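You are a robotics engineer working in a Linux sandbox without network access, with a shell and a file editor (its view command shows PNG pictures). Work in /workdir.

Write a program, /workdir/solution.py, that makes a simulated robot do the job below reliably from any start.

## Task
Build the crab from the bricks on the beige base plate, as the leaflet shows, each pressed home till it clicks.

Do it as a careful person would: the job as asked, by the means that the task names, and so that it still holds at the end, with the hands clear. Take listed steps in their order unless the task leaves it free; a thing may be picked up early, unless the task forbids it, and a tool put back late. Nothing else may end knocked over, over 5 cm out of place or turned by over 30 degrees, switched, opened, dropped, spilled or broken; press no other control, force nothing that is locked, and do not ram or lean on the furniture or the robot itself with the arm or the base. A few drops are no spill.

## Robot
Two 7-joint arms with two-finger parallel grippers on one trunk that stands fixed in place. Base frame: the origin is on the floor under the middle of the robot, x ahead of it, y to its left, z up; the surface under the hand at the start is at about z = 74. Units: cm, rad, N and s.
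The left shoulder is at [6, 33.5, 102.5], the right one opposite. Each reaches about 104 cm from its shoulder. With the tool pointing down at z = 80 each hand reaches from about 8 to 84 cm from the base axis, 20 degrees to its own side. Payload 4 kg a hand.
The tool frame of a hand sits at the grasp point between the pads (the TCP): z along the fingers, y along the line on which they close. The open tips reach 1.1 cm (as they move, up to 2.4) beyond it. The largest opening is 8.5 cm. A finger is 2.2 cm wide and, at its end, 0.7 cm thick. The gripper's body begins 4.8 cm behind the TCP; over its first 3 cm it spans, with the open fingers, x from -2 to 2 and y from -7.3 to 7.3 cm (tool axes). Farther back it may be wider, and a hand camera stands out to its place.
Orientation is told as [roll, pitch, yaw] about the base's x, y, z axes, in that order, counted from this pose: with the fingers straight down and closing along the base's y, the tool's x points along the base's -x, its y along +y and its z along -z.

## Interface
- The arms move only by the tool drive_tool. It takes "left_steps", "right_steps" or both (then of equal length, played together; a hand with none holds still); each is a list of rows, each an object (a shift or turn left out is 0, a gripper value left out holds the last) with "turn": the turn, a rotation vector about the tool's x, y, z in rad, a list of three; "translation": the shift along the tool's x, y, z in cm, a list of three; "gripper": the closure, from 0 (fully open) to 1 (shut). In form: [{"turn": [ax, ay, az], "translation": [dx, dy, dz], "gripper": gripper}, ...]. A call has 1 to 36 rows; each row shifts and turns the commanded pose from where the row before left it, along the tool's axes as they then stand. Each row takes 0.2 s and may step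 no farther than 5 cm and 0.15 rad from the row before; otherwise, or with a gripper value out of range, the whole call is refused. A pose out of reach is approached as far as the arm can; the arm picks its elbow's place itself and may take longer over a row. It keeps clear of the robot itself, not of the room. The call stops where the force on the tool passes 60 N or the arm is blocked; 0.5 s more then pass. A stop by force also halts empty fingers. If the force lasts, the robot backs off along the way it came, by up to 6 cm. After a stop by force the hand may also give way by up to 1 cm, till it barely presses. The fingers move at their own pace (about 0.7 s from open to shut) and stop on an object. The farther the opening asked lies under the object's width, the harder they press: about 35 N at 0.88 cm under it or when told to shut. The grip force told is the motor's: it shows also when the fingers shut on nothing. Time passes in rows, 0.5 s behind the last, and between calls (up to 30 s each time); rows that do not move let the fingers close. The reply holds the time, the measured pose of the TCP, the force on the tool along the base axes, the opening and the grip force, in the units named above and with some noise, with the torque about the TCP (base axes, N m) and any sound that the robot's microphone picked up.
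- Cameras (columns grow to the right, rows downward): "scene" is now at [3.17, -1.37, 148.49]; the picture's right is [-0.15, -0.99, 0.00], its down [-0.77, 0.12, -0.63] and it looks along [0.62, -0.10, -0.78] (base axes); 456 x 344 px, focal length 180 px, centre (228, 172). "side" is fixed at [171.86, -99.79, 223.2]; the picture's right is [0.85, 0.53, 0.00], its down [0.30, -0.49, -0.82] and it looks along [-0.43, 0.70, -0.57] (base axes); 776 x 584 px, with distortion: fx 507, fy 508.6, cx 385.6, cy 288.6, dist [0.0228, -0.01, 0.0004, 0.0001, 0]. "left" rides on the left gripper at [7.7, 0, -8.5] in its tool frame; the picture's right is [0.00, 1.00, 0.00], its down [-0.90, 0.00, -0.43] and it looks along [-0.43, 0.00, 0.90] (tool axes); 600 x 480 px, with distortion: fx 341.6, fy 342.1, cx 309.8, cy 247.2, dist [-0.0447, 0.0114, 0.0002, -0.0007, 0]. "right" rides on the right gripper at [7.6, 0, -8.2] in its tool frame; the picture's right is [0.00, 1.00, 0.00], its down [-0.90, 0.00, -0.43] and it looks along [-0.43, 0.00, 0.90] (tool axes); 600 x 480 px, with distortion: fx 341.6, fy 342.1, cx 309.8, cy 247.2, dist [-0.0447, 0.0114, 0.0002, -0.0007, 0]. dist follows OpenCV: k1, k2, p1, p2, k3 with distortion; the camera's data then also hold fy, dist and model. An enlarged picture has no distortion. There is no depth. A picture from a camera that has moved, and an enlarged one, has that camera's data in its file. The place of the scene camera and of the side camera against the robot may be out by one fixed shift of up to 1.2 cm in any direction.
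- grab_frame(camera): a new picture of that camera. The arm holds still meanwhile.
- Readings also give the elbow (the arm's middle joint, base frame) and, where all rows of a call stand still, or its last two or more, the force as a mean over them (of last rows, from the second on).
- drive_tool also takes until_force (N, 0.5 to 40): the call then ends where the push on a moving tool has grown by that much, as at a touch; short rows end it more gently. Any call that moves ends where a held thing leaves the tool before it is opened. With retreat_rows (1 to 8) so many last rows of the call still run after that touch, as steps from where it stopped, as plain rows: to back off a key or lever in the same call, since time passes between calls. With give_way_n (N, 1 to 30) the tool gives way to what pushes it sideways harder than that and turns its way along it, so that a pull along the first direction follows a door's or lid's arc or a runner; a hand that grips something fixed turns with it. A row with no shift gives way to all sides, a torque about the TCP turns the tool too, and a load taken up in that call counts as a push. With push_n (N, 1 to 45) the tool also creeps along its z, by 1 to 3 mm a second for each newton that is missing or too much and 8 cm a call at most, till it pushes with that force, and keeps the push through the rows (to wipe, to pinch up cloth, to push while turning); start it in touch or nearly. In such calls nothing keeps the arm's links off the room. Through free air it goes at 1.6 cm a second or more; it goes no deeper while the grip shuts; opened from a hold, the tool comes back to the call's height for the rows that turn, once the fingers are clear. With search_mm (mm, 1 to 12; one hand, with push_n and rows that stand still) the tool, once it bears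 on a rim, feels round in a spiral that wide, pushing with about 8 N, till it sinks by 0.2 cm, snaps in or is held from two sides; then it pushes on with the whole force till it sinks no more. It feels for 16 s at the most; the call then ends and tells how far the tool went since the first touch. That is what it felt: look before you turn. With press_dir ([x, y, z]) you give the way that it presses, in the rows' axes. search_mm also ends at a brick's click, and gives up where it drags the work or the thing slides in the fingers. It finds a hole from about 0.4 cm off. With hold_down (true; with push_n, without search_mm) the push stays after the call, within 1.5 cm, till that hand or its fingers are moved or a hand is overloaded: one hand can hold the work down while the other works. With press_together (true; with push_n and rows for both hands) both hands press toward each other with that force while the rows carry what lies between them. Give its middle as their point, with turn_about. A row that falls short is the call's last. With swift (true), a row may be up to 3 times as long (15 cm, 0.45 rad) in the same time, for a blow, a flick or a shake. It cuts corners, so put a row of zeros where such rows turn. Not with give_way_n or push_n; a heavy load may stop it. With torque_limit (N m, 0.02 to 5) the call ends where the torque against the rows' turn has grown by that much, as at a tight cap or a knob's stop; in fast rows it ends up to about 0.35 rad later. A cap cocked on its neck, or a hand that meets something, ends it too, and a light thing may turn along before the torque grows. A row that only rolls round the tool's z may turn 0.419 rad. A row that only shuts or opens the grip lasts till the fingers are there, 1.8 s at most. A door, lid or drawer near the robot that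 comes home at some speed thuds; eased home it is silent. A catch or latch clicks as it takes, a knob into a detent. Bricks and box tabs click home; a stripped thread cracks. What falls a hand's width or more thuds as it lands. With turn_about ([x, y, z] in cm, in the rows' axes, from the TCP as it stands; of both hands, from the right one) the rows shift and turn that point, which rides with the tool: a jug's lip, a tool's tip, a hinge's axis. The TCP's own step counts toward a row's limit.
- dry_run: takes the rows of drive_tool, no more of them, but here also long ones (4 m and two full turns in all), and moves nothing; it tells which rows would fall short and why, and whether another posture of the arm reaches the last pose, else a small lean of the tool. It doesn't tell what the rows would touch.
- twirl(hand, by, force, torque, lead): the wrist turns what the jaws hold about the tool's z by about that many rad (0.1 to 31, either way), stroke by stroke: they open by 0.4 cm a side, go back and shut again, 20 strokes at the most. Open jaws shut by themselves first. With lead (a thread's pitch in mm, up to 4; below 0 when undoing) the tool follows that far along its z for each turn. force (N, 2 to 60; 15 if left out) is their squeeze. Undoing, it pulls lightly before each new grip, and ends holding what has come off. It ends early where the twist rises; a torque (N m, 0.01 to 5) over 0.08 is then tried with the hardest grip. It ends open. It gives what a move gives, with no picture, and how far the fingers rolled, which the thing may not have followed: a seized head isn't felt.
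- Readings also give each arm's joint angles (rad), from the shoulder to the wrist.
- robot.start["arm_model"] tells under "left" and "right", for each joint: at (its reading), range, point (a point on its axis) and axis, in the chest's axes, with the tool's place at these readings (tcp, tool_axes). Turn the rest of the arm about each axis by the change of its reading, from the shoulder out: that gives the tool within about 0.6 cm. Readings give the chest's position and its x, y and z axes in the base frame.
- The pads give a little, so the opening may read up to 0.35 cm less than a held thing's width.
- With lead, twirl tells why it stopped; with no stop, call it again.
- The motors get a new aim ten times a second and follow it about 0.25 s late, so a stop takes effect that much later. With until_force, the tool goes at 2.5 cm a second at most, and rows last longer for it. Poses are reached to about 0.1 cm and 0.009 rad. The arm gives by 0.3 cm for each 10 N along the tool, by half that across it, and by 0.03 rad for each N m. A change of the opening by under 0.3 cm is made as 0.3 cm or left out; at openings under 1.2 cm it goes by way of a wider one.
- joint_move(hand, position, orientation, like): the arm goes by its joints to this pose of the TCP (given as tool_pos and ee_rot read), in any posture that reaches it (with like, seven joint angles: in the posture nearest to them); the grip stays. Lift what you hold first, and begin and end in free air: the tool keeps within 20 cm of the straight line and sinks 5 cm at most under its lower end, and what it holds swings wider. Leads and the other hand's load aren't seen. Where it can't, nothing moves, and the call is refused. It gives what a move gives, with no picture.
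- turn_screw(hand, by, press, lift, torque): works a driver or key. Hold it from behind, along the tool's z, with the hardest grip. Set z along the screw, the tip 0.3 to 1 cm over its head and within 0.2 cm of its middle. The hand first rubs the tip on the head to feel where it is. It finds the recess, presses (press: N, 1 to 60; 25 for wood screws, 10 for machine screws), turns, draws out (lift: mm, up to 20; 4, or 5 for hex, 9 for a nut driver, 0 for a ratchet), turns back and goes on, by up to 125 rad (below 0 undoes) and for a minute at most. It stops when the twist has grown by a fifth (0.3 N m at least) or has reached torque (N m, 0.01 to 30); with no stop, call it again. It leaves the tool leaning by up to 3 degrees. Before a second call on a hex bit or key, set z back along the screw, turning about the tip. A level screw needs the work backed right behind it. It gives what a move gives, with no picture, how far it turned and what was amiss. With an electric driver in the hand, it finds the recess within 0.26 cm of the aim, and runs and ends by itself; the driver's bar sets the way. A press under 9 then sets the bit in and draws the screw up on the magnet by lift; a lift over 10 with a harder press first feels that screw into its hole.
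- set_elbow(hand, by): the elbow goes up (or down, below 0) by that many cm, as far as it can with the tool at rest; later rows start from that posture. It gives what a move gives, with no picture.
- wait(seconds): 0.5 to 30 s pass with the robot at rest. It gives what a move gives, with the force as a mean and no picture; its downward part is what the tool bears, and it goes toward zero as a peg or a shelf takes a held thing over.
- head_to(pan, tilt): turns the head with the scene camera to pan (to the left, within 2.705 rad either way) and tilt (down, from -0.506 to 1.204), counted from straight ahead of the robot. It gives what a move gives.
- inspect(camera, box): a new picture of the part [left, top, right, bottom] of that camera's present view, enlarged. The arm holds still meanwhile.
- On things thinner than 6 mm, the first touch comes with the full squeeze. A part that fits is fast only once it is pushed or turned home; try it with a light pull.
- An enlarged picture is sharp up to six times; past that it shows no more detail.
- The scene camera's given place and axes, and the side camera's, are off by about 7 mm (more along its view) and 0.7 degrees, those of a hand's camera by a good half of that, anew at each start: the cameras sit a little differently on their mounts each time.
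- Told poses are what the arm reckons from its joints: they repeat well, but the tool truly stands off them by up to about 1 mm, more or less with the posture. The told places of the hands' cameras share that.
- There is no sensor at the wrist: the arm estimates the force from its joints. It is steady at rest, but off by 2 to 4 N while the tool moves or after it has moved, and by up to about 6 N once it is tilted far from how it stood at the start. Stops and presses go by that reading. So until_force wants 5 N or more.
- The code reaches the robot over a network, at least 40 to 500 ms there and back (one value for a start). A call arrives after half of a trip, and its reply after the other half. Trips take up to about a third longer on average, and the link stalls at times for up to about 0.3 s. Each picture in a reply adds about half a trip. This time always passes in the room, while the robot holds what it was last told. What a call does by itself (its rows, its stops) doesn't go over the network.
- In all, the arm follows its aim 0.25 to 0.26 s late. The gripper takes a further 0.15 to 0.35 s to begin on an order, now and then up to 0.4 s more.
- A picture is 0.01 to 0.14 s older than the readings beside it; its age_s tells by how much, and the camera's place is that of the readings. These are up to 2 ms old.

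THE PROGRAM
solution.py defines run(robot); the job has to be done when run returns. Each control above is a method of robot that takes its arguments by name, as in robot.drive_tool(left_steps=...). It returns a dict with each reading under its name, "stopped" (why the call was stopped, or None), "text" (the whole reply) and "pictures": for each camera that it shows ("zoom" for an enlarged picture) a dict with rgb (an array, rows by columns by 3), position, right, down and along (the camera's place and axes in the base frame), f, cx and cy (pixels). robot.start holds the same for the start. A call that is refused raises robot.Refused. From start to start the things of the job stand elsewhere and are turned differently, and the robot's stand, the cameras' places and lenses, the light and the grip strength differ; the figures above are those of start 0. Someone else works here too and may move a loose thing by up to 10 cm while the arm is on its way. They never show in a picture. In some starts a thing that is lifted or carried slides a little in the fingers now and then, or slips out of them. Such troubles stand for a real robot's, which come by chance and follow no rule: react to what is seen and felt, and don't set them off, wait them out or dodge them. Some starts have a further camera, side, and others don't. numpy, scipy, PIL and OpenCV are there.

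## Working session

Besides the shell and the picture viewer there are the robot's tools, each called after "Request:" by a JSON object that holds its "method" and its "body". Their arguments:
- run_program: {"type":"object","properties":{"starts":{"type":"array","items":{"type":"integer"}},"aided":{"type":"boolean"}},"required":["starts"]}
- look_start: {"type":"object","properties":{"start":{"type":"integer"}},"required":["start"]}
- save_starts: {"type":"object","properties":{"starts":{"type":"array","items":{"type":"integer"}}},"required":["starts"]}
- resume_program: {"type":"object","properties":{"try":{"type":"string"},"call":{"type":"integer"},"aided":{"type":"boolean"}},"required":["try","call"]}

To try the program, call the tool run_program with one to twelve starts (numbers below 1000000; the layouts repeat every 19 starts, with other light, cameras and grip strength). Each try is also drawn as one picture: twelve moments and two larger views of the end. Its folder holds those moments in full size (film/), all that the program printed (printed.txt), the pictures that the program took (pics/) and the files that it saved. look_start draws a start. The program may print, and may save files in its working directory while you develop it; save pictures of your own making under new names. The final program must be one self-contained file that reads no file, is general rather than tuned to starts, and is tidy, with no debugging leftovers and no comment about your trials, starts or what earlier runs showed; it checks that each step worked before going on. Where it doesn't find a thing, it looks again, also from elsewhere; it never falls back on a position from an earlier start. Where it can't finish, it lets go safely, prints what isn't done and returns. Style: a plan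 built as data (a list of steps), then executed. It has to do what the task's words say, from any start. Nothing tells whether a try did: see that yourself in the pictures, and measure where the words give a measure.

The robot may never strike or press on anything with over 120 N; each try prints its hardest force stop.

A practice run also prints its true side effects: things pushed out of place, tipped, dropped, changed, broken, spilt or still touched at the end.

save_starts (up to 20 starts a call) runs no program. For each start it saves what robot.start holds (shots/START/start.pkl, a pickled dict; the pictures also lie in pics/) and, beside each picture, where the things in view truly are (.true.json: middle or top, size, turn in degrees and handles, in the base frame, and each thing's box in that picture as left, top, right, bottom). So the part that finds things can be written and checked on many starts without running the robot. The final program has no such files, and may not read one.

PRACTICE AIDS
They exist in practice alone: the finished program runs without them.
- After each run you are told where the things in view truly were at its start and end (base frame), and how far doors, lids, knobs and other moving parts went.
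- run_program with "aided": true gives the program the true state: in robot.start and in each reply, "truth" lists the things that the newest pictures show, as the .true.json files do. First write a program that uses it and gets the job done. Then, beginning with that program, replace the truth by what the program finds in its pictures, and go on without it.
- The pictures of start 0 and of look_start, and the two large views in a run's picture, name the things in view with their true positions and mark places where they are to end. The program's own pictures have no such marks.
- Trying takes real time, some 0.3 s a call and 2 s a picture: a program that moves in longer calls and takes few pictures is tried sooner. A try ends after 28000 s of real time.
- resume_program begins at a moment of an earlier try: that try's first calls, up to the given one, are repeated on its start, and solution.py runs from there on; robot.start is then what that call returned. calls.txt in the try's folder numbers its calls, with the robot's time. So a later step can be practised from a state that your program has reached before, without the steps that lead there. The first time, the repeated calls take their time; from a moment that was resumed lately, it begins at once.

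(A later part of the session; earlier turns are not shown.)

```bash
cd /workdir; cat src/2_vision.py
```

```text
# ------------------------------------------------------------------ seeing

# How well each pixel label (in the order OTHER ... UNSEEN) suits a thing of a given colour.
SUITS = {RED: (0.3, -1.5, 1, 0, -0.5, 0, -0.3, 0),
         ORANGE: (0.3, -1.5, 0, 1, 0.7, 0, -0.5, 0),
         BEIGE: (0.3, -1.5, 0, 0.3, 1, 0.6, 0, 0),
         WHITE: (0.5, -1, 0, -0.3, 0.3, 1, -0.3, 0),
         BLACK: (0.5, -0.3, -0.5, -0.5, -0.5, -0.2, 1, 0)}
# The least outline, support and suitability at which a brick of a given colour counts as seen.
SEEN_AT = {RED: (0.47, 0.47, 0.3), ORANGE: (0.47, 0.47, 0.3), WHITE: (0.47, 0.43, 0.3), BLACK: (0.57, 0.5, 0.12)}
AREA_LOW, AREA_SIZE = np.array([35.0, -75.0]), np.array([80.0, 140.0])
Thing = namedtuple('Thing', 'kind pose')


def label(smooth):
    """Sorts the pixels by colour, with the turquoise table top as the measure of light."""
    hue, sat, val = cv2.split(cv2.cvtColor(smooth, cv2.COLOR_RGB2HSV))
    hue = (hue + 60) % 360 - 60
    teal = (abs(hue - 180) < 35) & (sat > 0.15) & (val > 60)
    table_sat, table_val = (np.median(sat[teal]), np.median(val[teal])) if teal.sum() > 500 else (0.35, 170)
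    labels = np.full(hue.shape, OTHER, np.uint8)
    labels[(sat < 0.25) & (val > 0.55 * table_val)] = WHITE
    labels[(abs(hue - 180) < 32) & (sat > 0.55 * table_sat)] = TABLE
    labels[(hue > 38) & (hue < 100) & (sat > 0.15)] = BEIGE
    labels[(hue > 12) & (hue <= 38) & (sat > 0.25)] = ORANGE
    labels[(hue <= 12) & (sat > 0.2)] = RED
    labels[(val < 0.33 * table_val) & ((sat * val < 0.1 * table_val) | (labels == TABLE))] = BLACK
    return labels


def filled(points, shape):
    """A mask of the convex hull of these (column, row) points."""
    mask = np.zeros(shape, np.uint8)
    hull = cv2.convexHull(np.clip(points, -1e4, 1e4).astype(np.float32))
    cv2.fillConvexPoly(mask, np.rint(hull * 16).astype(np.int32), 1, shift=4)
    return mask > 0


def grown(mask, by):
    return cv2.dilate(mask.astype(np.uint8), np.ones((2 * by + 1, 2 * by + 1))) > 0


class View:
    """A picture without distortion from a hand camera."""

    def __init__(self, picture, mount, correction, hand_hulls):
        axes = np.array([picture['right'], picture['down'], picture['along']]).T
        self.told = pose(picture['position'], Rotation.from_matrix(axes).as_matrix())
        self.correct(correction)
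        self.tool = self.told @ np.linalg.inv(mount)
        self.f, self.centre = picture['f'], np.array([picture['cx'], picture['cy']])
        self.smooth = cv2.GaussianBlur(picture['rgb'].astype(np.float32), (0, 0), 0.8)
        self.labels = label(self.smooth)
        self.covered = np.any([self.mask(apply(self.tool, hull)) for hull in hand_hulls], axis=0)
        self.labels[self.covered] = UNSEEN

    def correct(self, correction):
        self.camera = self.told @ correction
        self.eye, self.calibrated = self.camera[:3, 3], (correction != np.eye(4)).any()

    def project(self, points, camera=None):
        camera = self.camera if camera is None else camera
        local = (np.asarray(points) - camera[:3, 3]) @ camera[:3, :3]
        depth = np.maximum(local[..., 2], 0.1)
        return local[..., :2] / depth[..., None] * self.f + self.centre, depth

    def mask(self, points):
        return filled(self.project(points)[0], self.smooth.shape[:2])

    def silhouette(self, thing):
        return self.mask(apply(thing.pose, thing.kind.shape.outer))

    def shows(self, points):
        """Which of these points lie in the picture and clear of the hand."""
        uv, _ = self.project(points)
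        inside = (uv > 3).all(axis=1) & (uv < np.array(self.covered.shape[::-1]) - 4).all(axis=1)
        inside[inside] = ~self.covered[uv[inside, 1].astype(int), uv[inside, 0].astype(int)]
        return inside


class Chart:
    """A view's labels laid out on a level plane."""

    def __init__(self, view, z, low, size, cell, labels=None):
        self.view, self.z, self.low, self.cell = view, z, np.array(low), cell
        rows, columns = np.mgrid[:int(size[1] / cell), :int(size[0] / cell)]
        uv, _ = view.project(np.dstack([low[0] + columns * cell, low[1] + rows * cell, np.full(rows.shape, z)]))
        self.labels = cv2.remap(view.labels if labels is None else labels, np.clip(uv, -9, 9999).astype(np.float32),
                                None, cv2.INTER_NEAREST, borderValue=UNSEEN)

    def cells(self, thing):
        """Where the lines of sight through a thing's corners meet the chart."""
        points, eye = apply(thing.pose, thing.kind.shape.outer), self.view.eye
        spots = eye[:2] + (points[:, :2] - eye[:2]) * ((eye[2] - self.z) / (eye[2] - points[:, 2]))[:, None]
        return (spots - self.low) / self.cell

    def placings(self, parts, guesses):
        """Slides each guessed pose to where the parts' colours suit best; the best come first."""
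        scores = {kind.colour: np.array(SUITS[kind.colour], np.float32)[self.labels] for kind, _ in parts}
        found = []
        for T in guesses:
            outlines = [self.cells(thing) for thing in placed(parts, T)]
            corner = np.floor(np.vstack(outlines).min(axis=0))
            stamp = np.zeros(np.ceil(np.vstack(outlines).max(axis=0) - corner)[::-1].astype(int) + 1, np.uint8)
            for (kind, _), outline in zip(parts, outlines):
                stamp[filled(outline - corner, stamp.shape)] = kind.colour
            if np.all(np.less_equal(stamp.shape, self.labels.shape)):
                total = sum(cv2.matchTemplate(score, (stamp == colour).astype(np.float32), cv2.TM_CCORR)
                            for colour, score in scores.items())
                _, value, _, at = cv2.minMaxLoc(total)
                found.append((value, shifted(T, np.r_[(at - corner) * self.cell, 0])))
        return [T for _, T in sorted(found, key=lambda item: -item[0])]


def alone(kind):
    return [Thing(kind, np.eye(4))]


def placed(parts, T):
    return [Thing(kind, T @ place) for kind, place in parts]


def hidden(eye, points, thing):
    """Which points the thing's body hides from the eye."""
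    inverse, planes = np.linalg.inv(thing.pose), thing.kind.shape.planes
    start = apply(inverse, eye)
    height = planes[:, :3] @ start + planes[:, 3] + 0.02
    rate = (apply(inverse, points) - start) @ planes[:, :3].T
    crossing = -height / np.where(rate == 0, 1e-9, rate)
    enter = np.where(rate < 0, crossing, 0).max(axis=1)
    leave = np.where(rate >= 0, crossing, 1).min(axis=1)
    return enter < np.minimum(leave, 1)


class Edges:
    """The edges that a view should show of parts at the pose T, and the picture's gradients across them."""

    def __init__(self, view, parts, T, blockers, reach):
        things, samples = placed(parts, T), []
        for kind, W in things:
            shape = kind.shape
            sight = apply(np.linalg.inv(W), view.eye) - shape.points
            front1, front2 = (sight * shape.face1).sum(axis=1) > 0, (sight * shape.face2).sum(axis=1) > 0
            sharp = (shape.face1 * shape.face2).sum(axis=1) < 0.95
            keep = np.flatnonzero((front1 != front2) | (front1 & front2 & sharp))
            # Of a black body only the contour is sure to show.
            body = (keep < shape.body_samples) & ((front1 != front2)[keep] | (kind.colour != BLACK))
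            samples.append((apply(W, shape.points[keep]), shape.tangents[keep] @ W[:3, :3].T, body))
        points, tangents, body = (np.concatenate(column) for column in zip(*samples))
        keep = view.shows(points)
        for thing in [*things, *blockers]:
            keep[keep] = ~hidden(view.eye, points[keep], thing)
        self.points, self.body, self.count = points[keep], body[keep], keep.sum()
        if self.count < 20:
            return
        self.uv, depth = view.project(self.points)
        along = view.project(self.points + 0.01 * tangents[keep])[0] - self.uv
        normals = along[:, ::-1] * (1, -1) / np.maximum(np.linalg.norm(along, axis=1), 1e-9)[:, None]
        self.scale = view.f / depth
        slant = (normals * (self.uv - view.centre)).sum(axis=1) / view.f
        push = (np.c_[normals, -slant] * self.scale[:, None]) @ view.camera[:3, :3].T
        self.jacobian = np.c_[push, np.cross(self.points - T[:3, 3], push)]
        self.half = int(2 * (reach * self.scale.max() + 3))
        offsets = np.arange(-self.half - 1, self.half + 2) / 2
        grid = (self.uv[:, None] + offsets[:, None] * normals[:, None]).astype(np.float32)
        profile = cv2.remap(view.smooth, grid, None, cv2.INTER_CUBIC, borderMode=cv2.BORDER_REPLICATE)
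        self.gradient = np.linalg.norm(profile[:, 2:] - profile[:, :-2], axis=2)

    def best_of(self, steps):
        """The pose step that lays the most samples on strong edges; outline and studs count alike."""
        strength = (self.gradient / (self.gradient + 12)).astype(np.float32)
        strength = cv2.GaussianBlur(strength, (0, 1), max(0.1 * np.median(self.scale), 1))
        rows = np.r_[np.flatnonzero(self.body)[::1 + self.body.sum() // 400],
                     np.flatnonzero(~self.body)[::1 + 2 * (self.count // 1500)]]
        weights = np.where(self.body[rows], 1 / max(self.body[rows].sum(), 50), 1 / max((~self.body[rows]).sum(), 50))
        merits = [strength[rows, np.clip(np.rint(2 * chunk @ self.jacobian[rows].T).astype(int) + self.half, 0, 2 * self.half)] @ weights
                  for chunk in np.array_split(steps, 1 + len(steps) // 1000)]
        return steps[np.concatenate(merits).argmax()]

    def match(self, width):
        """For each sample: how many pixels off the nearest strong edge lies, and a weight from 0 to 1."""
        g = self.gradient
        offsets = np.arange(-self.half + 1, self.half) / 2
        peak = (g[:, 1:-1] >= g[:, :-2]) & (g[:, 1:-1] > g[:, 2:])
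        spread = np.maximum(width * self.scale, 0.8)[:, None]
        merit = peak * g[:, 1:-1] / (g[:, 1:-1] + 8) * np.exp(-0.5 * (offsets / spread) ** 2)
        rows, best = np.arange(self.count), merit.argmax(axis=1)
        a, b, c = g[rows, best], g[rows, best + 1], g[rows, best + 2]
        return offsets[best] + 0.25 * np.clip((c - a) / np.maximum(2 * b - a - c, 1e-6), -1, 1), merit[rows, best]


# The mean weight of the body's edges, that of all edges, and the sum of all weights above what grain gives.
Fit = namedtuple('Fit', 'pose outline support evidence')
SLIDE_AND_SPIN = np.eye(6)[[0, 1, 5]]


def fit(views, parts, T, leeway, reach=0.0, twist=0.0, blockers=(), ways=SLIDE_AND_SPIN):
    """Lays the parts' edges on those of the views, starting from T.

    It first tries shifts up to reach along the first two ways and turns up to twist about the third.
    leeway tells how far T may be off along and about its own axes.
    """
    start, axes = T, np.kron(np.eye(2), T[:3, :3])
    stiffness = axes @ np.diag(np.maximum(leeway, 1e-4) ** -2.0) @ axes.T
    if reach:
        sweep = twist * max(kind.shape.radius for kind, _ in parts)
        edges = Edges(views[0], parts, T, blockers, 1.5 * reach + sweep)
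        if edges.count >= 20:
            shifts = np.linspace(-reach, reach, 2 * int(reach / 0.06) + 1)
            turns = np.linspace(-twist, twist, 2 * int(sweep / 0.08) + 1) if sweep > 0.08 else [0]
            T = nudged(T, edges.best_of(np.stack(np.meshgrid(shifts, shifts, turns), axis=-1).reshape(-1, 3) @ ways))
    for width in (0.1, 0.07, 0.05, 0.04, 0.04, 0.04):
        sets = [Edges(view, parts, T, blockers, 2.5 * width) for view in views]
        sets = [(edges.jacobian, edges.body, *edges.match(width)) for edges in sets if edges.count >= 20]
        if not sets:
            return Fit(T, 0.0, 0.0, 0.0)
        jacobian, body, offset, weight = (np.concatenate(column) for column in zip(*sets))
        weighted = jacobian.T * weight / 4
        T = nudged(T, np.linalg.solve(weighted @ jacobian + stiffness, weighted @ offset - stiffness @ step_between(start, T)))
    return Fit(T, weight[body].sum() / max(body.sum(), 20), weight.mean(), (weight - 0.4).sum())


def level(sideways, height, tilt, yaw):
    """The leeway of a thing that stands level."""
    return sideways, sideways, height, tilt, tilt, yaw


def suitability(view, things):
    """How well the colours within the things' silhouettes suit them (1 at best), and the share unseen."""
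    expected = np.zeros(view.labels.shape, np.uint8)
    for thing in things:
        expected[view.silhouette(thing)] = thing.kind.colour
    seen = (expected > 0) & (view.labels != UNSEEN)
    score = sum(np.array(SUITS[colour])[view.labels[seen & (expected == colour)]].sum() for colour in SUITS)
    corners = np.vstack([apply(thing.pose, thing.kind.shape.outer) for thing in things])
    return score / max(seen.sum(), 1), 1 - view.shows(corners).mean()


def find_work(view, parts, z, near=None, blockers=()):
    """The pose of the plate with what is built on it, sought about the pose near; None if it is not in view."""
    labels = view.labels.copy()
    for thing in blockers:
        labels[grown(view.silhouette(thing), 3)] = UNSEEN
    if near is None:
        chart = Chart(view, z + PLATE_H, AREA_LOW, AREA_SIZE, 0.3, labels)
        near, yaws = flat(*view.tool[:2, 3], z, 0), np.arange(-np.pi, 0, 0.04)
    else:
        chart = Chart(view, z + PLATE_H, near[:2, 3] - 27, (54, 54), 0.25, labels)
        yaws = yaw_of(near) + np.arange(-0.6, 0.61, 0.04)
    guesses = chart.placings(parts, [flat(*near[:2, 3], z, yaw) for yaw in yaws])
    if not guesses:
        return None
    guess = chart.placings(parts, [nudged(guesses[0], np.array([0, 0, 0, 0, 0, a])) for a in np.linspace(-0.04, 0.04, 5)])[0]
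    if suitability(view, placed(parts, guess))[0] < 0.3:
        return None
    # A camera that sits nearer or farther than told shows the plate at another size.
    results, sight = [], view.eye - guess[:3, 3]
    for lift in (0,) if view.calibrated else (0, -0.5, 0.5, -1, 1, -1.5, 1.5):
        result = Fit(shifted(guess, lift * sight / sight[2]), 0, 0, 0)
        for reach in (0.6, 0.2):
            result = fit([view], parts, result.pose, level(1, 0.3, 0.01, 0.05), reach, reach / 20, blockers)
        results.append(result)
        if result.support > 0.65:
            break
    T, outline, _, evidence = max(results, key=lambda result: result.evidence)
    return T if outline > 0.45 and evidence > 30 and suitability(view, placed(parts, T))[0] > 0.4 else None


def find_bricks(view, z, known=()):
    """The upright bricks that lie on the table in full view, leaving out the known things."""
    labels = view.labels.copy()
    for thing in known:
        labels[grown(view.silhouette(thing), 2) & (labels != UNSEEN)] = OTHER
    cell, found = 0.125, []
    whole = Chart(view, z + 1, AREA_LOW, AREA_SIZE, cell, labels)
    for colour in (RED, ORANGE, WHITE, BLACK):
        blobs = cv2.morphologyEx((whole.labels == colour).astype(np.uint8), cv2.MORPH_OPEN, np.ones((3, 3)))
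        count, index, stats, _ = cv2.connectedComponentsWithStats(blobs)
        for i in range(1, count):
            x, y, w, h, area = stats[i]
            if (0.6 if colour == BLACK else 3) < area * cell ** 2 < 200:
                x0, y0 = max(x - 30, 0), max(y - 30, 0)
                blob = index[y0:y + h + 30, x0:x + w + 30] == i
                chart = Chart(view, z + 1, AREA_LOW + cell * np.array([x0, y0]), cell * np.array(blob.shape[::-1]), cell, labels)
                for brick in explain_blob(chart, blob, colour, z):
                    if all(apart(brick.pose, other.pose) > 1.4 for other in found):
                        found.append(brick)
    return found


def explain_blob(chart, blob, colour, z):
    """Takes bricks off a patch of colour, the best supported first, till none is left."""
    view, bricks = chart.view, []
    around = grown(blob, 4)
    if (chart.labels[around & ~blob] == TABLE).mean() < 0.2:
        return bricks
    chart.labels[~grown(blob, 8) & (chart.labels == colour)] = TABLE
    while blob.sum() * chart.cell ** 2 > (0.6 if colour == BLACK else 6 if bricks else 3):
        middle = chart.low + np.argwhere(blob).mean(axis=0)[::-1] * chart.cell
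        trials = []
        for kind in (k for k in KINDS if k.colour == colour):
            spins = kind is not BLACK_ROUND
            yaws = np.linspace(0, kind.period, max(1, int(kind.period * kind.shape.radius / 0.45)), endpoint=False)
            tried = []
            for T in chart.placings(alone(kind), [flat(*middle, z, yaw) for yaw in yaws]):
                if len(tried) < 4 and all(abs(wrap(yaw_of(T) - yaw, kind.period)) > 0.9 for yaw in tried):
                    tried.append(yaw_of(T))
                    result = fit([view], alone(kind), T, level(1, 0.1, 0.005, 0.3 * spins), 0.4, 0.15 * spins, bricks)
                    trials.append((result, Thing(kind, result.pose)))
        if not trials:
            break
        result, brick = max(trials, key=lambda trial: trial[0].evidence)
        suits, unseen = suitability(view, [brick])
        if unseen > 0.05 or np.less((result.outline, result.support, suits), SEEN_AT[colour]).any():
            break
        bricks.append(brick)
        taken = filled(chart.cells(brick), blob.shape)
        chart.labels[taken] = UNSEEN
        rest = cv2.morphologyEx((blob & ~grown(taken, 2)).astype(np.uint8), cv2.MORPH_OPEN, np.ones((5, 5))) > 0
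        if rest.sum() >= blob.sum():
            break
        blob = rest
    return bricks


def heights(things, low, cell, count, z):
    """A square map of the height at which something laid on the things would rest."""
    ys, xs = np.mgrid[:count, :count] * cell
    ground = np.full(xs.shape, z, np.float32)
    for kind, T in things:
        local = apply(np.linalg.inv(T), np.dstack([xs + low[0], ys + low[1], np.full(xs.shape, T[2, 3])]))
        roofs = kind.shape.planes[kind.shape.planes[:, 2] > 0.1]
        top = (-(local[..., :2] @ roofs[:, :2].T + roofs[:, 3]) / roofs[:, 2]).min(axis=2)
        top += STUD_H * (top > kind.shape.size[2] - STUD_H - 0.01)
        ground = np.where((abs(local[..., :2]) < kind.shape.size[:2] - 0.2).all(axis=2), np.maximum(ground, T[2, 3] + top), ground)
    return ground


def unexplained(view, colour, known):
    """A score for each pixel: above 0 where it has the colour, though no known thing accounts for it."""
    score = np.array(SUITS[colour], np.float32)[view.labels]
    for thing in known:
        inside = grown(view.silhouette(thing), 1)
        suits = np.array(SUITS[thing.kind.colour], np.float32)[view.labels]
        score[inside & (suits >= score)] = -0.5 if thing.kind is PLATE else 0 if thing.kind.colour == colour else -0.3
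    return score


def find_stray(views, kind, near, known, z):
    """A brick that rests in any attitude near a place; None if nothing there looks like it.

    Many trial poses, each let down on the known things, climb toward the best match of colours and
    edges in all views; the best of them, also turned over, are then fitted exactly.
    """
    shape, random = kind.shape, np.random.default_rng(0)
    cell, count = 0.15, 240
    low = near[:2] - cell * count / 2
    ground = heights(known, low, cell, count, z)
    middle = shape.size * UP / 2
    rim = np.r_[:shape.body_samples:max(1, shape.body_samples // 90), shape.body_samples:len(shape.points):8]
    skin, normals, areas = shape.skin(random, 90)
    pictures = []
    for view in views:
        gx, gy = (cv2.Sobel(view.smooth, cv2.CV_32F, *order) / 8 for order in ((1, 0), (0, 1)))
        tensor = np.dstack([(gx * gx).sum(axis=2), (gx * gy).sum(axis=2), (gy * gy).sum(axis=2)])
        tensor /= (tensor[..., 0] + tensor[..., 2] + 60)[..., None]
        layers = np.dstack([unexplained(view, kind.colour, known), tensor * ~view.covered[..., None]])
        pictures.append(np.pad(cv2.GaussianBlur(layers, (0, 0), 1.2), ((1, 1), (1, 1), (0, 0))))

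    def judge(xy, rotations):
        """The middles of the trial bricks once let down, and their merits."""
        def turned(vectors):
            return vectors.astype(np.float32) @ rotations.transpose(0, 2, 1).astype(np.float32)

        def read(view, picture, points):
            uv = np.clip(np.rint(view.project(points)[0]).astype(int) + 1, 0, np.array(picture.shape[1::-1]) - 1)
            return picture[uv[..., 1], uv[..., 0]]

        edge, faces = turned(shape.points[rim] - middle), turned(normals)
        cells = np.clip(np.rint((edge[..., :2] + (xy - low)[:, None]) / cell).astype(int), 0, count - 1)
        centres = np.c_[xy, (ground[cells[..., 1], cells[..., 0]] - edge[..., 2]).max(axis=1)]
        edge, surface = edge + centres[:, None], turned(skin - middle) + centres[:, None]
        merit = 0
        for view, picture in zip(views, pictures):
            sight = (view.eye - centres) / np.linalg.norm(view.eye - centres, axis=1)[:, None]
            merit += (np.maximum(faces @ sight[..., None], 0)[..., 0] * read(view, picture, surface)[..., 0]) @ areas
            local = (sight[:, None] @ rotations)[:, 0]
            front1, front2 = local @ shape.face1[rim].T > 0, local @ shape.face2[rim].T > 0
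            shown = front1 | (front2 & (rim < shape.body_samples))
            along = view.project(edge + 0.01 * turned(shape.tangents[rim]))[0] - view.project(edge)[0]
            tx, ty = np.moveaxis(along / (np.linalg.norm(along, axis=2)[..., None] + 1e-9), 2, 0)
            _, xx, xy_, yy = np.moveaxis(read(view, picture, edge), 2, 0)
            merit += (shown * (ty * ty * xx - 2 * tx * ty * xy_ + tx * tx * yy - 0.15)).mean(axis=1) * areas.sum() * 0.6
        return centres, merit

    def judge_all(xy, turns):
        results = [judge(xy[i:i + 1500], turns[i:i + 1500].as_matrix()) for i in range(0, len(xy), 1500)]
        return (np.concatenate(column) for column in zip(*results))

    trials = 24000
    lying = Rotation.concatenate([Rotation.align_vectors([-UP], [plane[:3]])[0] for plane in shape.planes] + [Rotation.identity()] * 3)
    turns = Rotation.from_rotvec(random.normal(0, 0.4, (trials, 3)) * (random.random((trials, 1)) < 0.4)) * \
        Rotation.from_rotvec(random.uniform(-np.pi, np.pi, (trials, 1)) * UP) * lying[random.integers(len(lying), size=trials)]
    centres, merit = judge_all(near[:2] + random.normal(0, 4, (trials, 2)), turns)
    for spread, keep in zip(np.geomspace(0.7, 0.08, 14), np.geomspace(600, 60, 14).astype(int)):
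        best = np.argsort(-merit)[:keep]
        parents = np.repeat(best, 6000 // keep)
        jolts = random.normal(0, spread, (len(parents), 5)) * (random.random((len(parents), 5)) < 0.6)
        jolts[::6000 // keep] = 0
        turns = Rotation.from_rotvec(jolts[:, 2:] / (shape.radius + 0.5)) * turns[parents]
        centres, merit = judge_all(centres[parents, :2] + jolts[:, :2], turns)
        winners = merit.reshape(keep, -1).argmax(axis=1) + np.arange(keep) * (6000 // keep)
        centres, merit, turns = centres[winners], merit[winners], turns[winners]

    starts = []
    for i in np.argsort(-merit):
        T = pose(centres[i], turns[i].as_matrix())
        if len(starts) < 6 and all(np.linalg.norm(step_between(T, other)) > 0.5 for other in starts):
            starts.append(T)
    flips = [np.eye(3)] + [turn(np.pi * axis) for axis in np.eye(3)]
    results = [fit(views, alone(kind), T @ pose(rotation=flip) @ pose(-middle), (0.5, 0.5, 0.5, 0.15, 0.15, 0.15 * (kind is not BLACK_ROUND)),
                   blockers=known) for T in starts for flip in flips]
    result = max(results, key=lambda result: result.evidence)
    brick = Thing(kind, result.pose)
    suits = np.mean([suitability(view, [brick])[0] for view in views])
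    return brick if result.outline > 0.45 and suits > 0.2 else None
```

```bash
cd /workdir; cat src/3_hand.py src/4_scene.py src/5_grips.py
```

```text
# ------------------------------------------------------------------ the arms

FINGERS_DOWN = pose(rotation=np.diag([-1.0, 1.0, -1.0]))
MAX_WIDTH = 8.5
TABLE_HEIGHT = 74.0   # about; each hand feels for it
WRIST_LENGTH, ARM_LENGTH = 31.0, 72.6


def tip_length(width):
    """How far the fingertips reach beyond the TCP at this opening."""
    return np.sqrt(5.715 ** 2 - (width / 2 - 0.55) ** 2) - 3.34


def hand_hulls(width, margin=0.0):
    """Convex pieces (tool axes) that enclose the pads, the links and the palm."""
    tip, half = tip_length(width), width / 2
    pad = [(half - margin, tip + margin / 2), (half + 0.75 + margin, tip + margin / 2), (half + 1.5 + margin, tip - 1.2),
           (half + 2.0 + margin, tip - 3.9), (half - margin, tip - 3.9)]
    links = [(half + 0.3 - margin, tip - 3.7), (half + 2.3 + margin, tip - 3.7), (half + 4.2 + margin, tip - 4.0),
             (half / 2 + 5.3 + margin, -8), (1.2 - margin, -8), (min(half, 1.6) - margin, -5.2)]
    hulls = [[(x, side * y, z) for x in (-depth - margin / 2, depth + margin / 2) for y, z in outline]
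             for side in (1, -1) for outline, depth in ((pad, 1.1), (links, 1.45))]
    return hulls + [[(x, y, z) for x in (-2, 2) for y in (-4, 4) for z in (-4.8, -8)]]


def upright(x, y, z, yaw):
    """The pose of a tool that points straight down; at yaw 0 its camera is on the robot's side."""
    return flat(x, y, z, yaw) @ FINGERS_DOWN


class Hand:
    def __init__(self, robot, name):
        self.robot, self.name, self.side = robot, name, 1 if name == 'left' else -1
        self.readings = robot.start
        self.shoulder = np.add(robot.start['chest position'], robot.start['arm_model'][name]['point'][1])
        self.aim = self.tool
        self.correction, self.table = np.eye(4), TABLE_HEIGHT
        picture = robot.grab_frame(camera=name)['pictures'][name]
        axes = np.array([picture['right'], picture['down'], picture['along']]).T
        self.mount = np.linalg.inv(self.tool) @ pose(picture['position'], Rotation.from_matrix(axes).as_matrix())
        self.box = [0, 0, *picture['rgb'].shape[1::-1]]
        self.calibrated = self.parked = self.clicked = False
        self.idle_force = self.force

    @property
    def tool(self):
        rotation = Rotation.from_euler('xyz', self.readings[self.name + '_ee_rot']).as_matrix()
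        return pose(self.readings[self.name + '_tool_pos'], rotation) @ FINGERS_DOWN

    @property
    def width(self):
        return self.readings[self.name + '_width']

    @property
    def force(self):
        return np.array(self.readings[self.name + '_wrist_force'])

    def outward(self, position):
        way = np.r_[position[:2] - self.shoulder[:2], 0]
        return way / np.linalg.norm(way)

    def bearing(self, position):
        way = self.outward(position)
        return np.arctan2(way[1], way[0])

    def winding(self, T):
        """How far the wrist is turned away from its stop at the tool pose T."""
        return (self.side * (yaw_of(T @ FINGERS_DOWN) - self.bearing(T[:3, 3])) + 0.35) % (2 * np.pi) - 0.35

    def slack(self, T):
        """By how much the arm could stretch farther at the tool pose T."""
        return ARM_LENGTH - np.linalg.norm(T[:3, 3] - WRIST_LENGTH * T[:3, 2] - self.shoulder)

    def reaches(self, T):
        """Whether the arm takes the tool pose T within its length and the ranges of its wrist."""
        out = self.outward(T[:3, 3])
        leans_out, leans_across = T[:3, 2] @ out, self.side * T[:3, 2] @ np.cross(out, UP)
        return self.slack(T) > 0 and 0.1 < self.winding(T) < 5.6 and -0.35 < leans_out < 0.7 and leans_across > -0.62

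    def stands_at(self, T):
        return np.linalg.norm(step_between(self.tool, T) * (1, 1, 1, 10, 10, 10)) < 2

    def facing_out(self, x, y, z, lean=0.0, winding=0.4):
        """An easy tool pose with the camera toward the shoulder and the fingers leant outward."""
        T = upright(x, y, z, self.bearing(np.array([x, y])) + self.side * winding)
        return nudged(T, np.r_[0, 0, 0, lean * np.cross(self.outward(T[:3, 3]), UP)])

    def drive(self, rows, **options):
        """Runs rows; True unless the call was stopped."""
        self.parked = False
        for first in range(0, len(rows), 36):
            self.readings = self.robot.drive_tool(**{self.name + '_steps': rows[first:first + 36]}, **options)
            self.clicked |= 'click' in str(self.readings.get('heard', ''))
            if self.readings['stopped']:
                self.aim = self.tool
                return False
        return True

    def line(self, A, B, pace):
        """Tool poses from A to B; the wrist turns the way that does not pass its stop."""
        yaws = [self.bearing(T[:3, 3]) + self.side * self.winding(T) for T in (A, B)]
        leans = [turn_vector(T[:3, :3] @ upright(0, 0, 0, yaw)[:3, :3].T) for T, yaw in zip((A, B), yaws)]
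        count = int(max(np.linalg.norm(B[:3, 3] - A[:3, 3]) / pace,
                        (abs(yaws[1] - yaws[0]) + np.linalg.norm(leans[1] - leans[0])) / 0.14)) + 1
        return [nudged(upright(*state[:4]), np.r_[0, 0, 0, state[4:]]) for state in
                np.linspace(np.r_[A[:3, 3], yaws[0], leans[0]], np.r_[B[:3, 3], yaws[1], leans[1]], count + 1)[1:]]

    def move(self, *stages, width=None, pace=4.0, rest=0, **options):
        """Goes through the stages: tool poses, or openings to wait for. width is taken on the way."""
        rows = []
        for stage in stages:
            if np.isscalar(stage):
                rows.append({'gripper': closure(stage)})
                continue
            for T in self.line(self.aim, stage, pace):
                step = np.linalg.inv(self.aim) @ T
                rows.append({'translation': step[:3, 3].tolist(), 'turn': turn_vector(step[:3, :3]).tolist()})
                self.aim = T
        if width is not None:
            rows[0]['gripper'] = closure(width)
        return self.drive(rows + [{}] * rest, **options)

    def aim_for(self, goal):
        """The aim that brings the tool to a goal nearby, allowing for how far it now stands off its aim."""
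        step = step_between(self.tool, goal)
        return nudged(self.aim, np.r_[step[:3], step[3:] * (np.linalg.norm(step[3:]) > 0.006)])

    def feel(self, goal, beyond, force=5.0):
        """Comes straight down on the goal and at most this far beyond it; True if it met something."""
        aim, self.idle_force = self.aim_for(goal), self.force
        return not self.move(at_height(aim, self.aim[2, 3] - 0.1), shifted(aim, -beyond * UP), pace=0.35, until_force=force)

    def loaded(self, aim, depth, sag=0.39):
        """The aim lowered against a support, and drawn back by as much as the arm then sags and leans outward."""
        out = self.outward(aim[:3, 3])
        return nudged(aim, -depth * np.r_[UP + sag * out, 0.012 * np.cross(out, UP)])

    def push(self, limit, travel=1.0):
        """Pushes down till a brick clicks, the force reaches the limit or the tool has gone this far; then eases off."""
        stand = self.tool
        for _ in range(9):
            force, drift = self.force - self.idle_force, step_between(stand, self.tool)
            if self.clicked or force[2] > limit - 3 or -drift[2] > travel:
                break
            steer = np.r_[0.01 * force[:2] - 0.4 * drift[:2], 0, -0.5 * drift[3:5], 0]
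            self.move(self.loaded(nudged(self.aim, steer), min((limit - force[2]) / 14, 0.7)), pace=0.4, rest=2)
        self.move(at_height(stand, self.tool[2, 3] + 0.05), pace=1.5)

    def look(self):
        picture = self.robot.inspect(camera=self.name, box=self.box)['pictures']['zoom']
        return View(picture, self.mount, self.correction, hand_hulls(self.width, 0.12 if self.calibrated else 0.6))


def closure(width):
    return float(np.clip(1 - width / MAX_WIDTH, 0, 1))

# ------------------------------------------------------------------ what is where

MAP_CELL = 0.5


def gap(points, thing):
    """The least distance from the points to the box about a thing; below 0 inside it."""
    half = thing.kind.shape.size * (1, 1, 0.5)
    outside = abs(apply(np.linalg.inv(thing.pose), points) - half[2] * UP) - half
    return (np.linalg.norm(np.maximum(outside, 0), axis=1) + np.minimum(outside.max(axis=1), 0)).min()


def footprint(thing, margin=0.0):
    """Points all over the ground that a thing covers."""
    xs, ys = (np.linspace(-h, h, int(2 * h) + 2) for h in thing.kind.shape.size[:2] + margin)
    return apply(thing.pose, [(x, y, 0) for x in xs for y in ys])


def map_cells(points):
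    return (np.asarray(points)[..., :2] - AREA_LOW) / MAP_CELL


def map_spots(mask):
    return AREA_LOW + MAP_CELL * np.argwhere(mask)[:, ::-1]


def look_up(grid, points):
    cells = np.clip(np.rint(map_cells(points)).astype(int), 0, np.array(grid.shape[::-1]) - 1)
    return grid[cells[..., 1], cells[..., 0]]


def distances_to(mask):
    return np.minimum(cv2.distanceTransform((~mask).astype(np.uint8), cv2.DIST_L2, 5) * MAP_CELL, 20)


def opened(mask, size):
    return cv2.morphologyEx(mask.astype(np.uint8), cv2.MORPH_OPEN, np.ones((size, size))) > 0


class Scene:
    """What the cameras have shown so far: the work, the loose bricks and the bare table."""

    def __init__(self):
        self.work, self.built, self.bricks = None, [], []
        self.searched = []                                                       # places where a stray was not
        self.table = np.zeros((AREA_SIZE[::-1] / MAP_CELL).astype(int), bool)    # seen bare, or under a known thing
        self.top = self.table.copy()                                             # all within the table's edges
        self.to_low = self.to_tall = distances_to(self.table)

    def parts(self):
        return alone(PLATE) + [Thing(step.kind, seat_of(step)) for step in self.built]

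    def work_things(self):
        return [] if self.work is None else placed(self.parts(), self.work)

    def things(self):
        return self.work_things() + self.bricks

    def bricks_of(self, kind):
        return [brick for brick in self.bricks if brick.kind is kind]

    def forget(self, place, but=()):
        self.bricks = [brick for brick in self.bricks if apart(brick.pose, place) > 1 or any(brick is b for b in but)]

    def update(self, view, z, held=()):
        """Takes in a view; returns the things that it showed."""
        seen = []
        work = find_work(view, self.parts(), z, self.work, held)
        if work is not None and view.shows(apply(work, PLATE.shape.studs)).mean() > 0.4:
            self.work = work
            seen.append(Thing(PLATE, work))
        self.chart_table(view, z, self.work_things() if seen else [])
        found = [brick for brick in find_bricks(view, z, [*self.work_things(), *held]) if look_up(self.top, brick.pose[:3, 3])]
        kept = [brick for brick in self.bricks if all(gap(footprint(brick) + UP, new) > 0 for new in found)
                and suitability(view, [brick])[0] > -0.2]
        self.bricks = kept + found
        self.chart_table(view, z, found)
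        return seen + found

    def chart_table(self, view, z, things):
        """Whatever amid the table top is neither table nor a known thing counts as an obstacle."""
        chart = Chart(view, z, AREA_LOW, AREA_SIZE, MAP_CELL)
        self.table |= opened(chart.labels == TABLE, 3)
        for thing in things:
            self.table |= grown(filled(chart.cells(thing), self.table.shape), 1)
        _, index, stats, _ = cv2.connectedComponentsWithStats(self.table.astype(np.uint8))
        if len(stats) > 1:
            self.top = filled(np.argwhere(index == 1 + stats[1:, cv2.CC_STAT_AREA].argmax())[:, ::-1], index.shape)
            obstacles = self.top & ~self.table
            self.to_low, self.to_tall = distances_to(opened(obstacles, 5)), distances_to(opened(obstacles, 15))

    def clearance(self, points, z, but=None):
        """How near these points of a hand come to anything on the table."""
        gaps = [gap(points, thing) for thing in self.things()
                if thing is not but and np.linalg.norm(thing.pose[:2, 3] - points[0, :2]) < 30]
        return min(*gaps, look_up(self.to_tall, points).min(), look_up(self.to_low, points[points[:, 2] < z + 3]).min(initial=9))

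    def free_room(self, things):
        """For each map cell: how far it lies from these things, obstacles and the table's edge."""
        taken = ~cv2.morphologyEx(self.table.astype(np.uint8), cv2.MORPH_CLOSE, np.ones((5, 5))).astype(bool)
        for thing in things:
            taken |= filled(map_cells(footprint(thing)), taken.shape)
        return distances_to(taken)

    def odd_place(self, views, colour, z):
        """Where the views show most of a colour that no known thing accounts for; None if there is no such place."""
        marks = [(unexplained(view, colour, self.things()) > 0.9).astype(np.uint8) for view in views]
        votes = sum(Chart(view, z + 1, AREA_LOW, AREA_SIZE, MAP_CELL, mark).labels == 1 for view, mark in zip(views, marks))
        votes = cv2.blur((votes * self.table).astype(np.float32), (5, 5))
        spots = [spot for spot in map_spots(votes > 0.15) if all(np.linalg.norm(spot - old[:2]) > 4 for old in self.searched)]
        return np.r_[spots[look_up(votes, spots).argmax()], z] if spots else None

    def top_along(self, A, B, margin):
        """The height of the tallest thing that a hand passes within a margin between two poses."""
        path = np.linspace(A[:3, 3], B[:3, 3], 30)
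        return max((thing.pose[2, 3] + thing.kind.shape.size[2] for thing in self.things()
                    if gap(np.c_[path[:, :2], np.full(30, thing.pose[2, 3])], thing) < margin), default=-np.inf)


def calibrate(views, sightings, z):
    """The camera's true pose on its mount, such that all views agree on where the things stand.

    sightings holds, for each view, the things that it showed.
    """
    things, marks = [], []
    for view, seen in zip(views, sightings):
        for thing in seen:
            shape = thing.kind.shape
            T = fit([view], alone(thing.kind), thing.pose, level(1, 0.5, 0.02, 0.1), blockers=[t for t in seen if t is not thing]).pose
            index = next((i for i, other in enumerate(things) if other.kind is thing.kind and apart(other.pose, T) < 2.5), len(things))
            if index == len(things):
                things.append(Thing(thing.kind, T))
            twist = yaw_of(things[index].pose) - yaw_of(T)
            T = T @ flat(0, 0, 0, twist if thing.kind is BLACK_ROUND else twist - wrap(twist, thing.kind.period))
            points = np.vstack([shape.outer[::1 + len(shape.outer) // 8], shape.studs[::3]])
            points = points[view.shows(apply(T, points))]
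            marks.append((view, index, points, view.project(apply(T, points))[0]))
    counts = np.bincount([index for _, index, _, _ in marks], minlength=1)
    if sum(len(points) for _, index, points, _ in marks if counts[index] > 1) < 60:
        return None

    def misfit(x):
        correction, places = nudged(np.eye(4), x[:6]), x[6:].reshape(-1, 3)
        errors = [view.project(apply(flat(*places[index, :2], z, places[index, 2]), points), view.told @ correction)[0] - uv
                  for view, index, points, uv in marks]
        return np.r_[np.concatenate(errors).ravel(), x[:3] / 0.5, x[3:6] / 0.007]

    guess = np.concatenate([np.zeros(6)] + [np.r_[T[:2, 3], yaw_of(T)] for _, T in things])
    return nudged(np.eye(4), least_squares(misfit, guess, loss='soft_l1', x_scale='jac').x[:6])
# ------------------------------------------------------------------ gripping

TIP_HEIGHT = 0.7      # of the fingertips over the underside of a gripped brick
FINGER_PLAY = 1.3     # by which the open fingers are wider than what they are to grip
STUD_SPAN = PITCH + 2 * STUD_R   # across two rows of studs
LOOK_BACK = 9.0       # how far a hand stands off a brick to look at it
LEANS = (-0.62, 1.2)  # how far a hand can lean over the table; above 0 its camera is on the upper side

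# tool: the hand's pose; brick: the brick's pose that goes with it; width: of what is gripped.
Grip = namedtuple('Grip', 'tool brick width')


def hand_points(width):
    """Points (tool axes) on the parts of a hand that may meet something beside a brick."""
    tip, half = tip_length(width), width / 2
    corners = np.array([(0, 0), (0.75, 0), (1.4, -1.2), (1.9, -3.5), (4.0, -4.0)]) + (half, tip)
    outline = np.vstack([np.linspace(a, b, 4) for a, b in zip(corners, corners[1:])])
    fingers = [(x, side * y, z) for x in (-1.1, 0, 1.1) for side in (1, -1) for y, z in outline]
    camera = [(x, y, -6.5) for x in (5, 8, 11) for y in (-2.5, 0, 2.5)]
    body = [(x, y, z) for z, r in ((-4.8, 2), (-8, 4), (-12, 4.6), (-16, 4.6)) for x in (-r, r) for y in (-3, 0, 3)]
    return np.array(fingers + camera + body)


def hold_pose(kind, spin, slide=0.0):
    """The tool's pose in a brick's axes, and the width that it grips."""
    width = 2 * kind.shape.size[int(abs(np.cos(spin)) > 0.5)]
    return upright(kind.hold + slide, 0, TIP_HEIGHT + tip_length(width), spin), width


def press_places(kind):
    """Where the shut fingertips press a brick (its axes): over its middle first, then toward either end."""
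    x, y, top = kind.shape.size
    if kind is RED_LONG_SLOPE:
        return list(np.array([(1.1, 0, BRICK_H - 0.33), (1.8, 0, BRICK_H - 0.61), (-1.4, 0, top)]))
    middle = np.array([kind.shape.studs[:, 0].mean() / 2, 0, top])
    along = np.array([x - PITCH, 0, 0] if x > y else [0, y - PITCH, 0]).clip(0)
    return [middle, middle + along, middle - along]


def likenesses(brick):
    """The poses at which a brick looks just as it lies."""
    return [brick.pose @ flat(0, 0, 0, yaw) for yaw in np.arange(0, 2 * np.pi - 0.01, brick.kind.period)]


def backed(tool, by):
    return tool @ pose((0, 0, -by))


def leaned(hand, grip):
    """The grip with the fingers leant outward as far as the arm needs to reach it; None if it cannot."""
    tip = tip_length(grip.width)
    point, axis = apply(grip.tool, (0, 0, tip)), np.cross(hand.outward(grip.tool[:3, 3]), UP)
    for lean in np.arange(0, 0.7, 0.02):
        rotation = turn(lean * axis) @ grip.tool[:3, :3]
        dip = ((grip.width + FINGER_PLAY) / 2 + 0.75) * abs(rotation[2, 1]) + 1.1 * abs(rotation[2, 0])
        tool = backed(pose(point + max(0, hand.table + dip + 0.1 - point[2]) * UP, rotation), tip)
        if min(hand.slack(tool), hand.slack(backed(tool, LOOK_BACK))) > 0:
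            return grip._replace(tool=tool) if hand.reaches(tool) else None
    return None


def resting(held):
    """The tool's pose over a spot on the table that sets the held brick down as upright as the hand can lean.

    A brick that is gripped by its top and bottom is stood on its end, from where it can be righted.
    """
    up = held.pose[:3, 2]
    if abs(up[1]) > 0.7:
        up = held.pose[:3, 0] * np.sign(held.pose[0, 0] - held.pose[2, 0])
    lean = np.arctan2(up[0], -up[2])
    if LEANS[0] < lean < LEANS[1] and abs(held.pose[1, 2]) < 0.7:
        return np.linalg.inv(held.pose)
    tool = FINGERS_DOWN @ pose(rotation=turn((0, np.clip(lean, *LEANS), 0)))
    points = apply(tool @ held.pose, held.kind.shape.outer)
    return shifted(tool, -np.r_[points[:, :2].mean(axis=0), points[:, 2].min()])


def righting_grips(brick):
    """Grips on a brick in any attitude, with costs: low if they hold well and then leave the brick upright."""
    kind, shape, T = brick.kind, brick.kind.shape, brick.pose
    if kind is BLACK_ROUND:
        T = T @ flat(0, 0, 0, np.arctan2(-T[2, 0], T[2, 1]))
    if not kind.hold and kind is not BLACK_ROUND and tilt_of(T) < 0.5:
        for spin in (0, np.pi):
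            yield 0.6, Grip(T @ upright(0, 0, BRICK_H + 0.05 + tip_length(STUD_SPAN), spin), T, STUD_SPAN)
    skin, normals, areas = shape.skin(np.random.default_rng(0), 800)
    for axis, sign, lean in itertools.product(range(3), (1, -1), (LEANS[0], -0.3, 0, 0.3)):
        y, width = sign * T[:3, axis], shape.size[axis] * (2 if axis < 2 else 1)
        if abs(y[2]) > 0.65 or width > MAX_WIDTH - FINGER_PLAY:
            continue
        x = np.cross(UP, y) / np.linalg.norm(y[:2])
        centred = pose(apply(T, shape.size * UP / 2), np.c_[x, y, np.cross(x, y)] @ turn((0, lean, 0)))
        for aside, depth in itertools.product((-2.4, -1.2, -0.6, 0, 0.6, 1.2, 2.4), (-1.0, -0.4, 0.2, 0.8)):
            tool = centred @ pose((aside, 0, depth - tip_length(width)))
            held = Thing(kind, np.linalg.inv(tool) @ T)
            points = apply(held.pose, skin)
            under_pad = (abs(points[:, 0]) < 1.0) & (points[:, 2] < tip_length(width) - 0.1)
            hold = min(areas[under_pad & (side * normals[:, axis] > 0.85)].sum() for side in (1, -1))
            rest = resting(held)
            if hold > 0.5 and apply(rest, hand_points(width + FINGER_PLAY))[:, 2].min() > 0.2:
                after = rest @ held.pose
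                askew = tilt_of(after) + 1.5 * (tilt_of(after) > 0.7) + (axis == 2) * (1 + 5 * abs(after[2, 1]))
                awkward = 0.5 * abs(lean) + abs(y[2]) + 0.3 * (1 + rest[2, 2]) + 0.15 * abs(aside)
                yield askew + awkward - 0.4 * min(hold, 2.5), Grip(tool, T, width)
```

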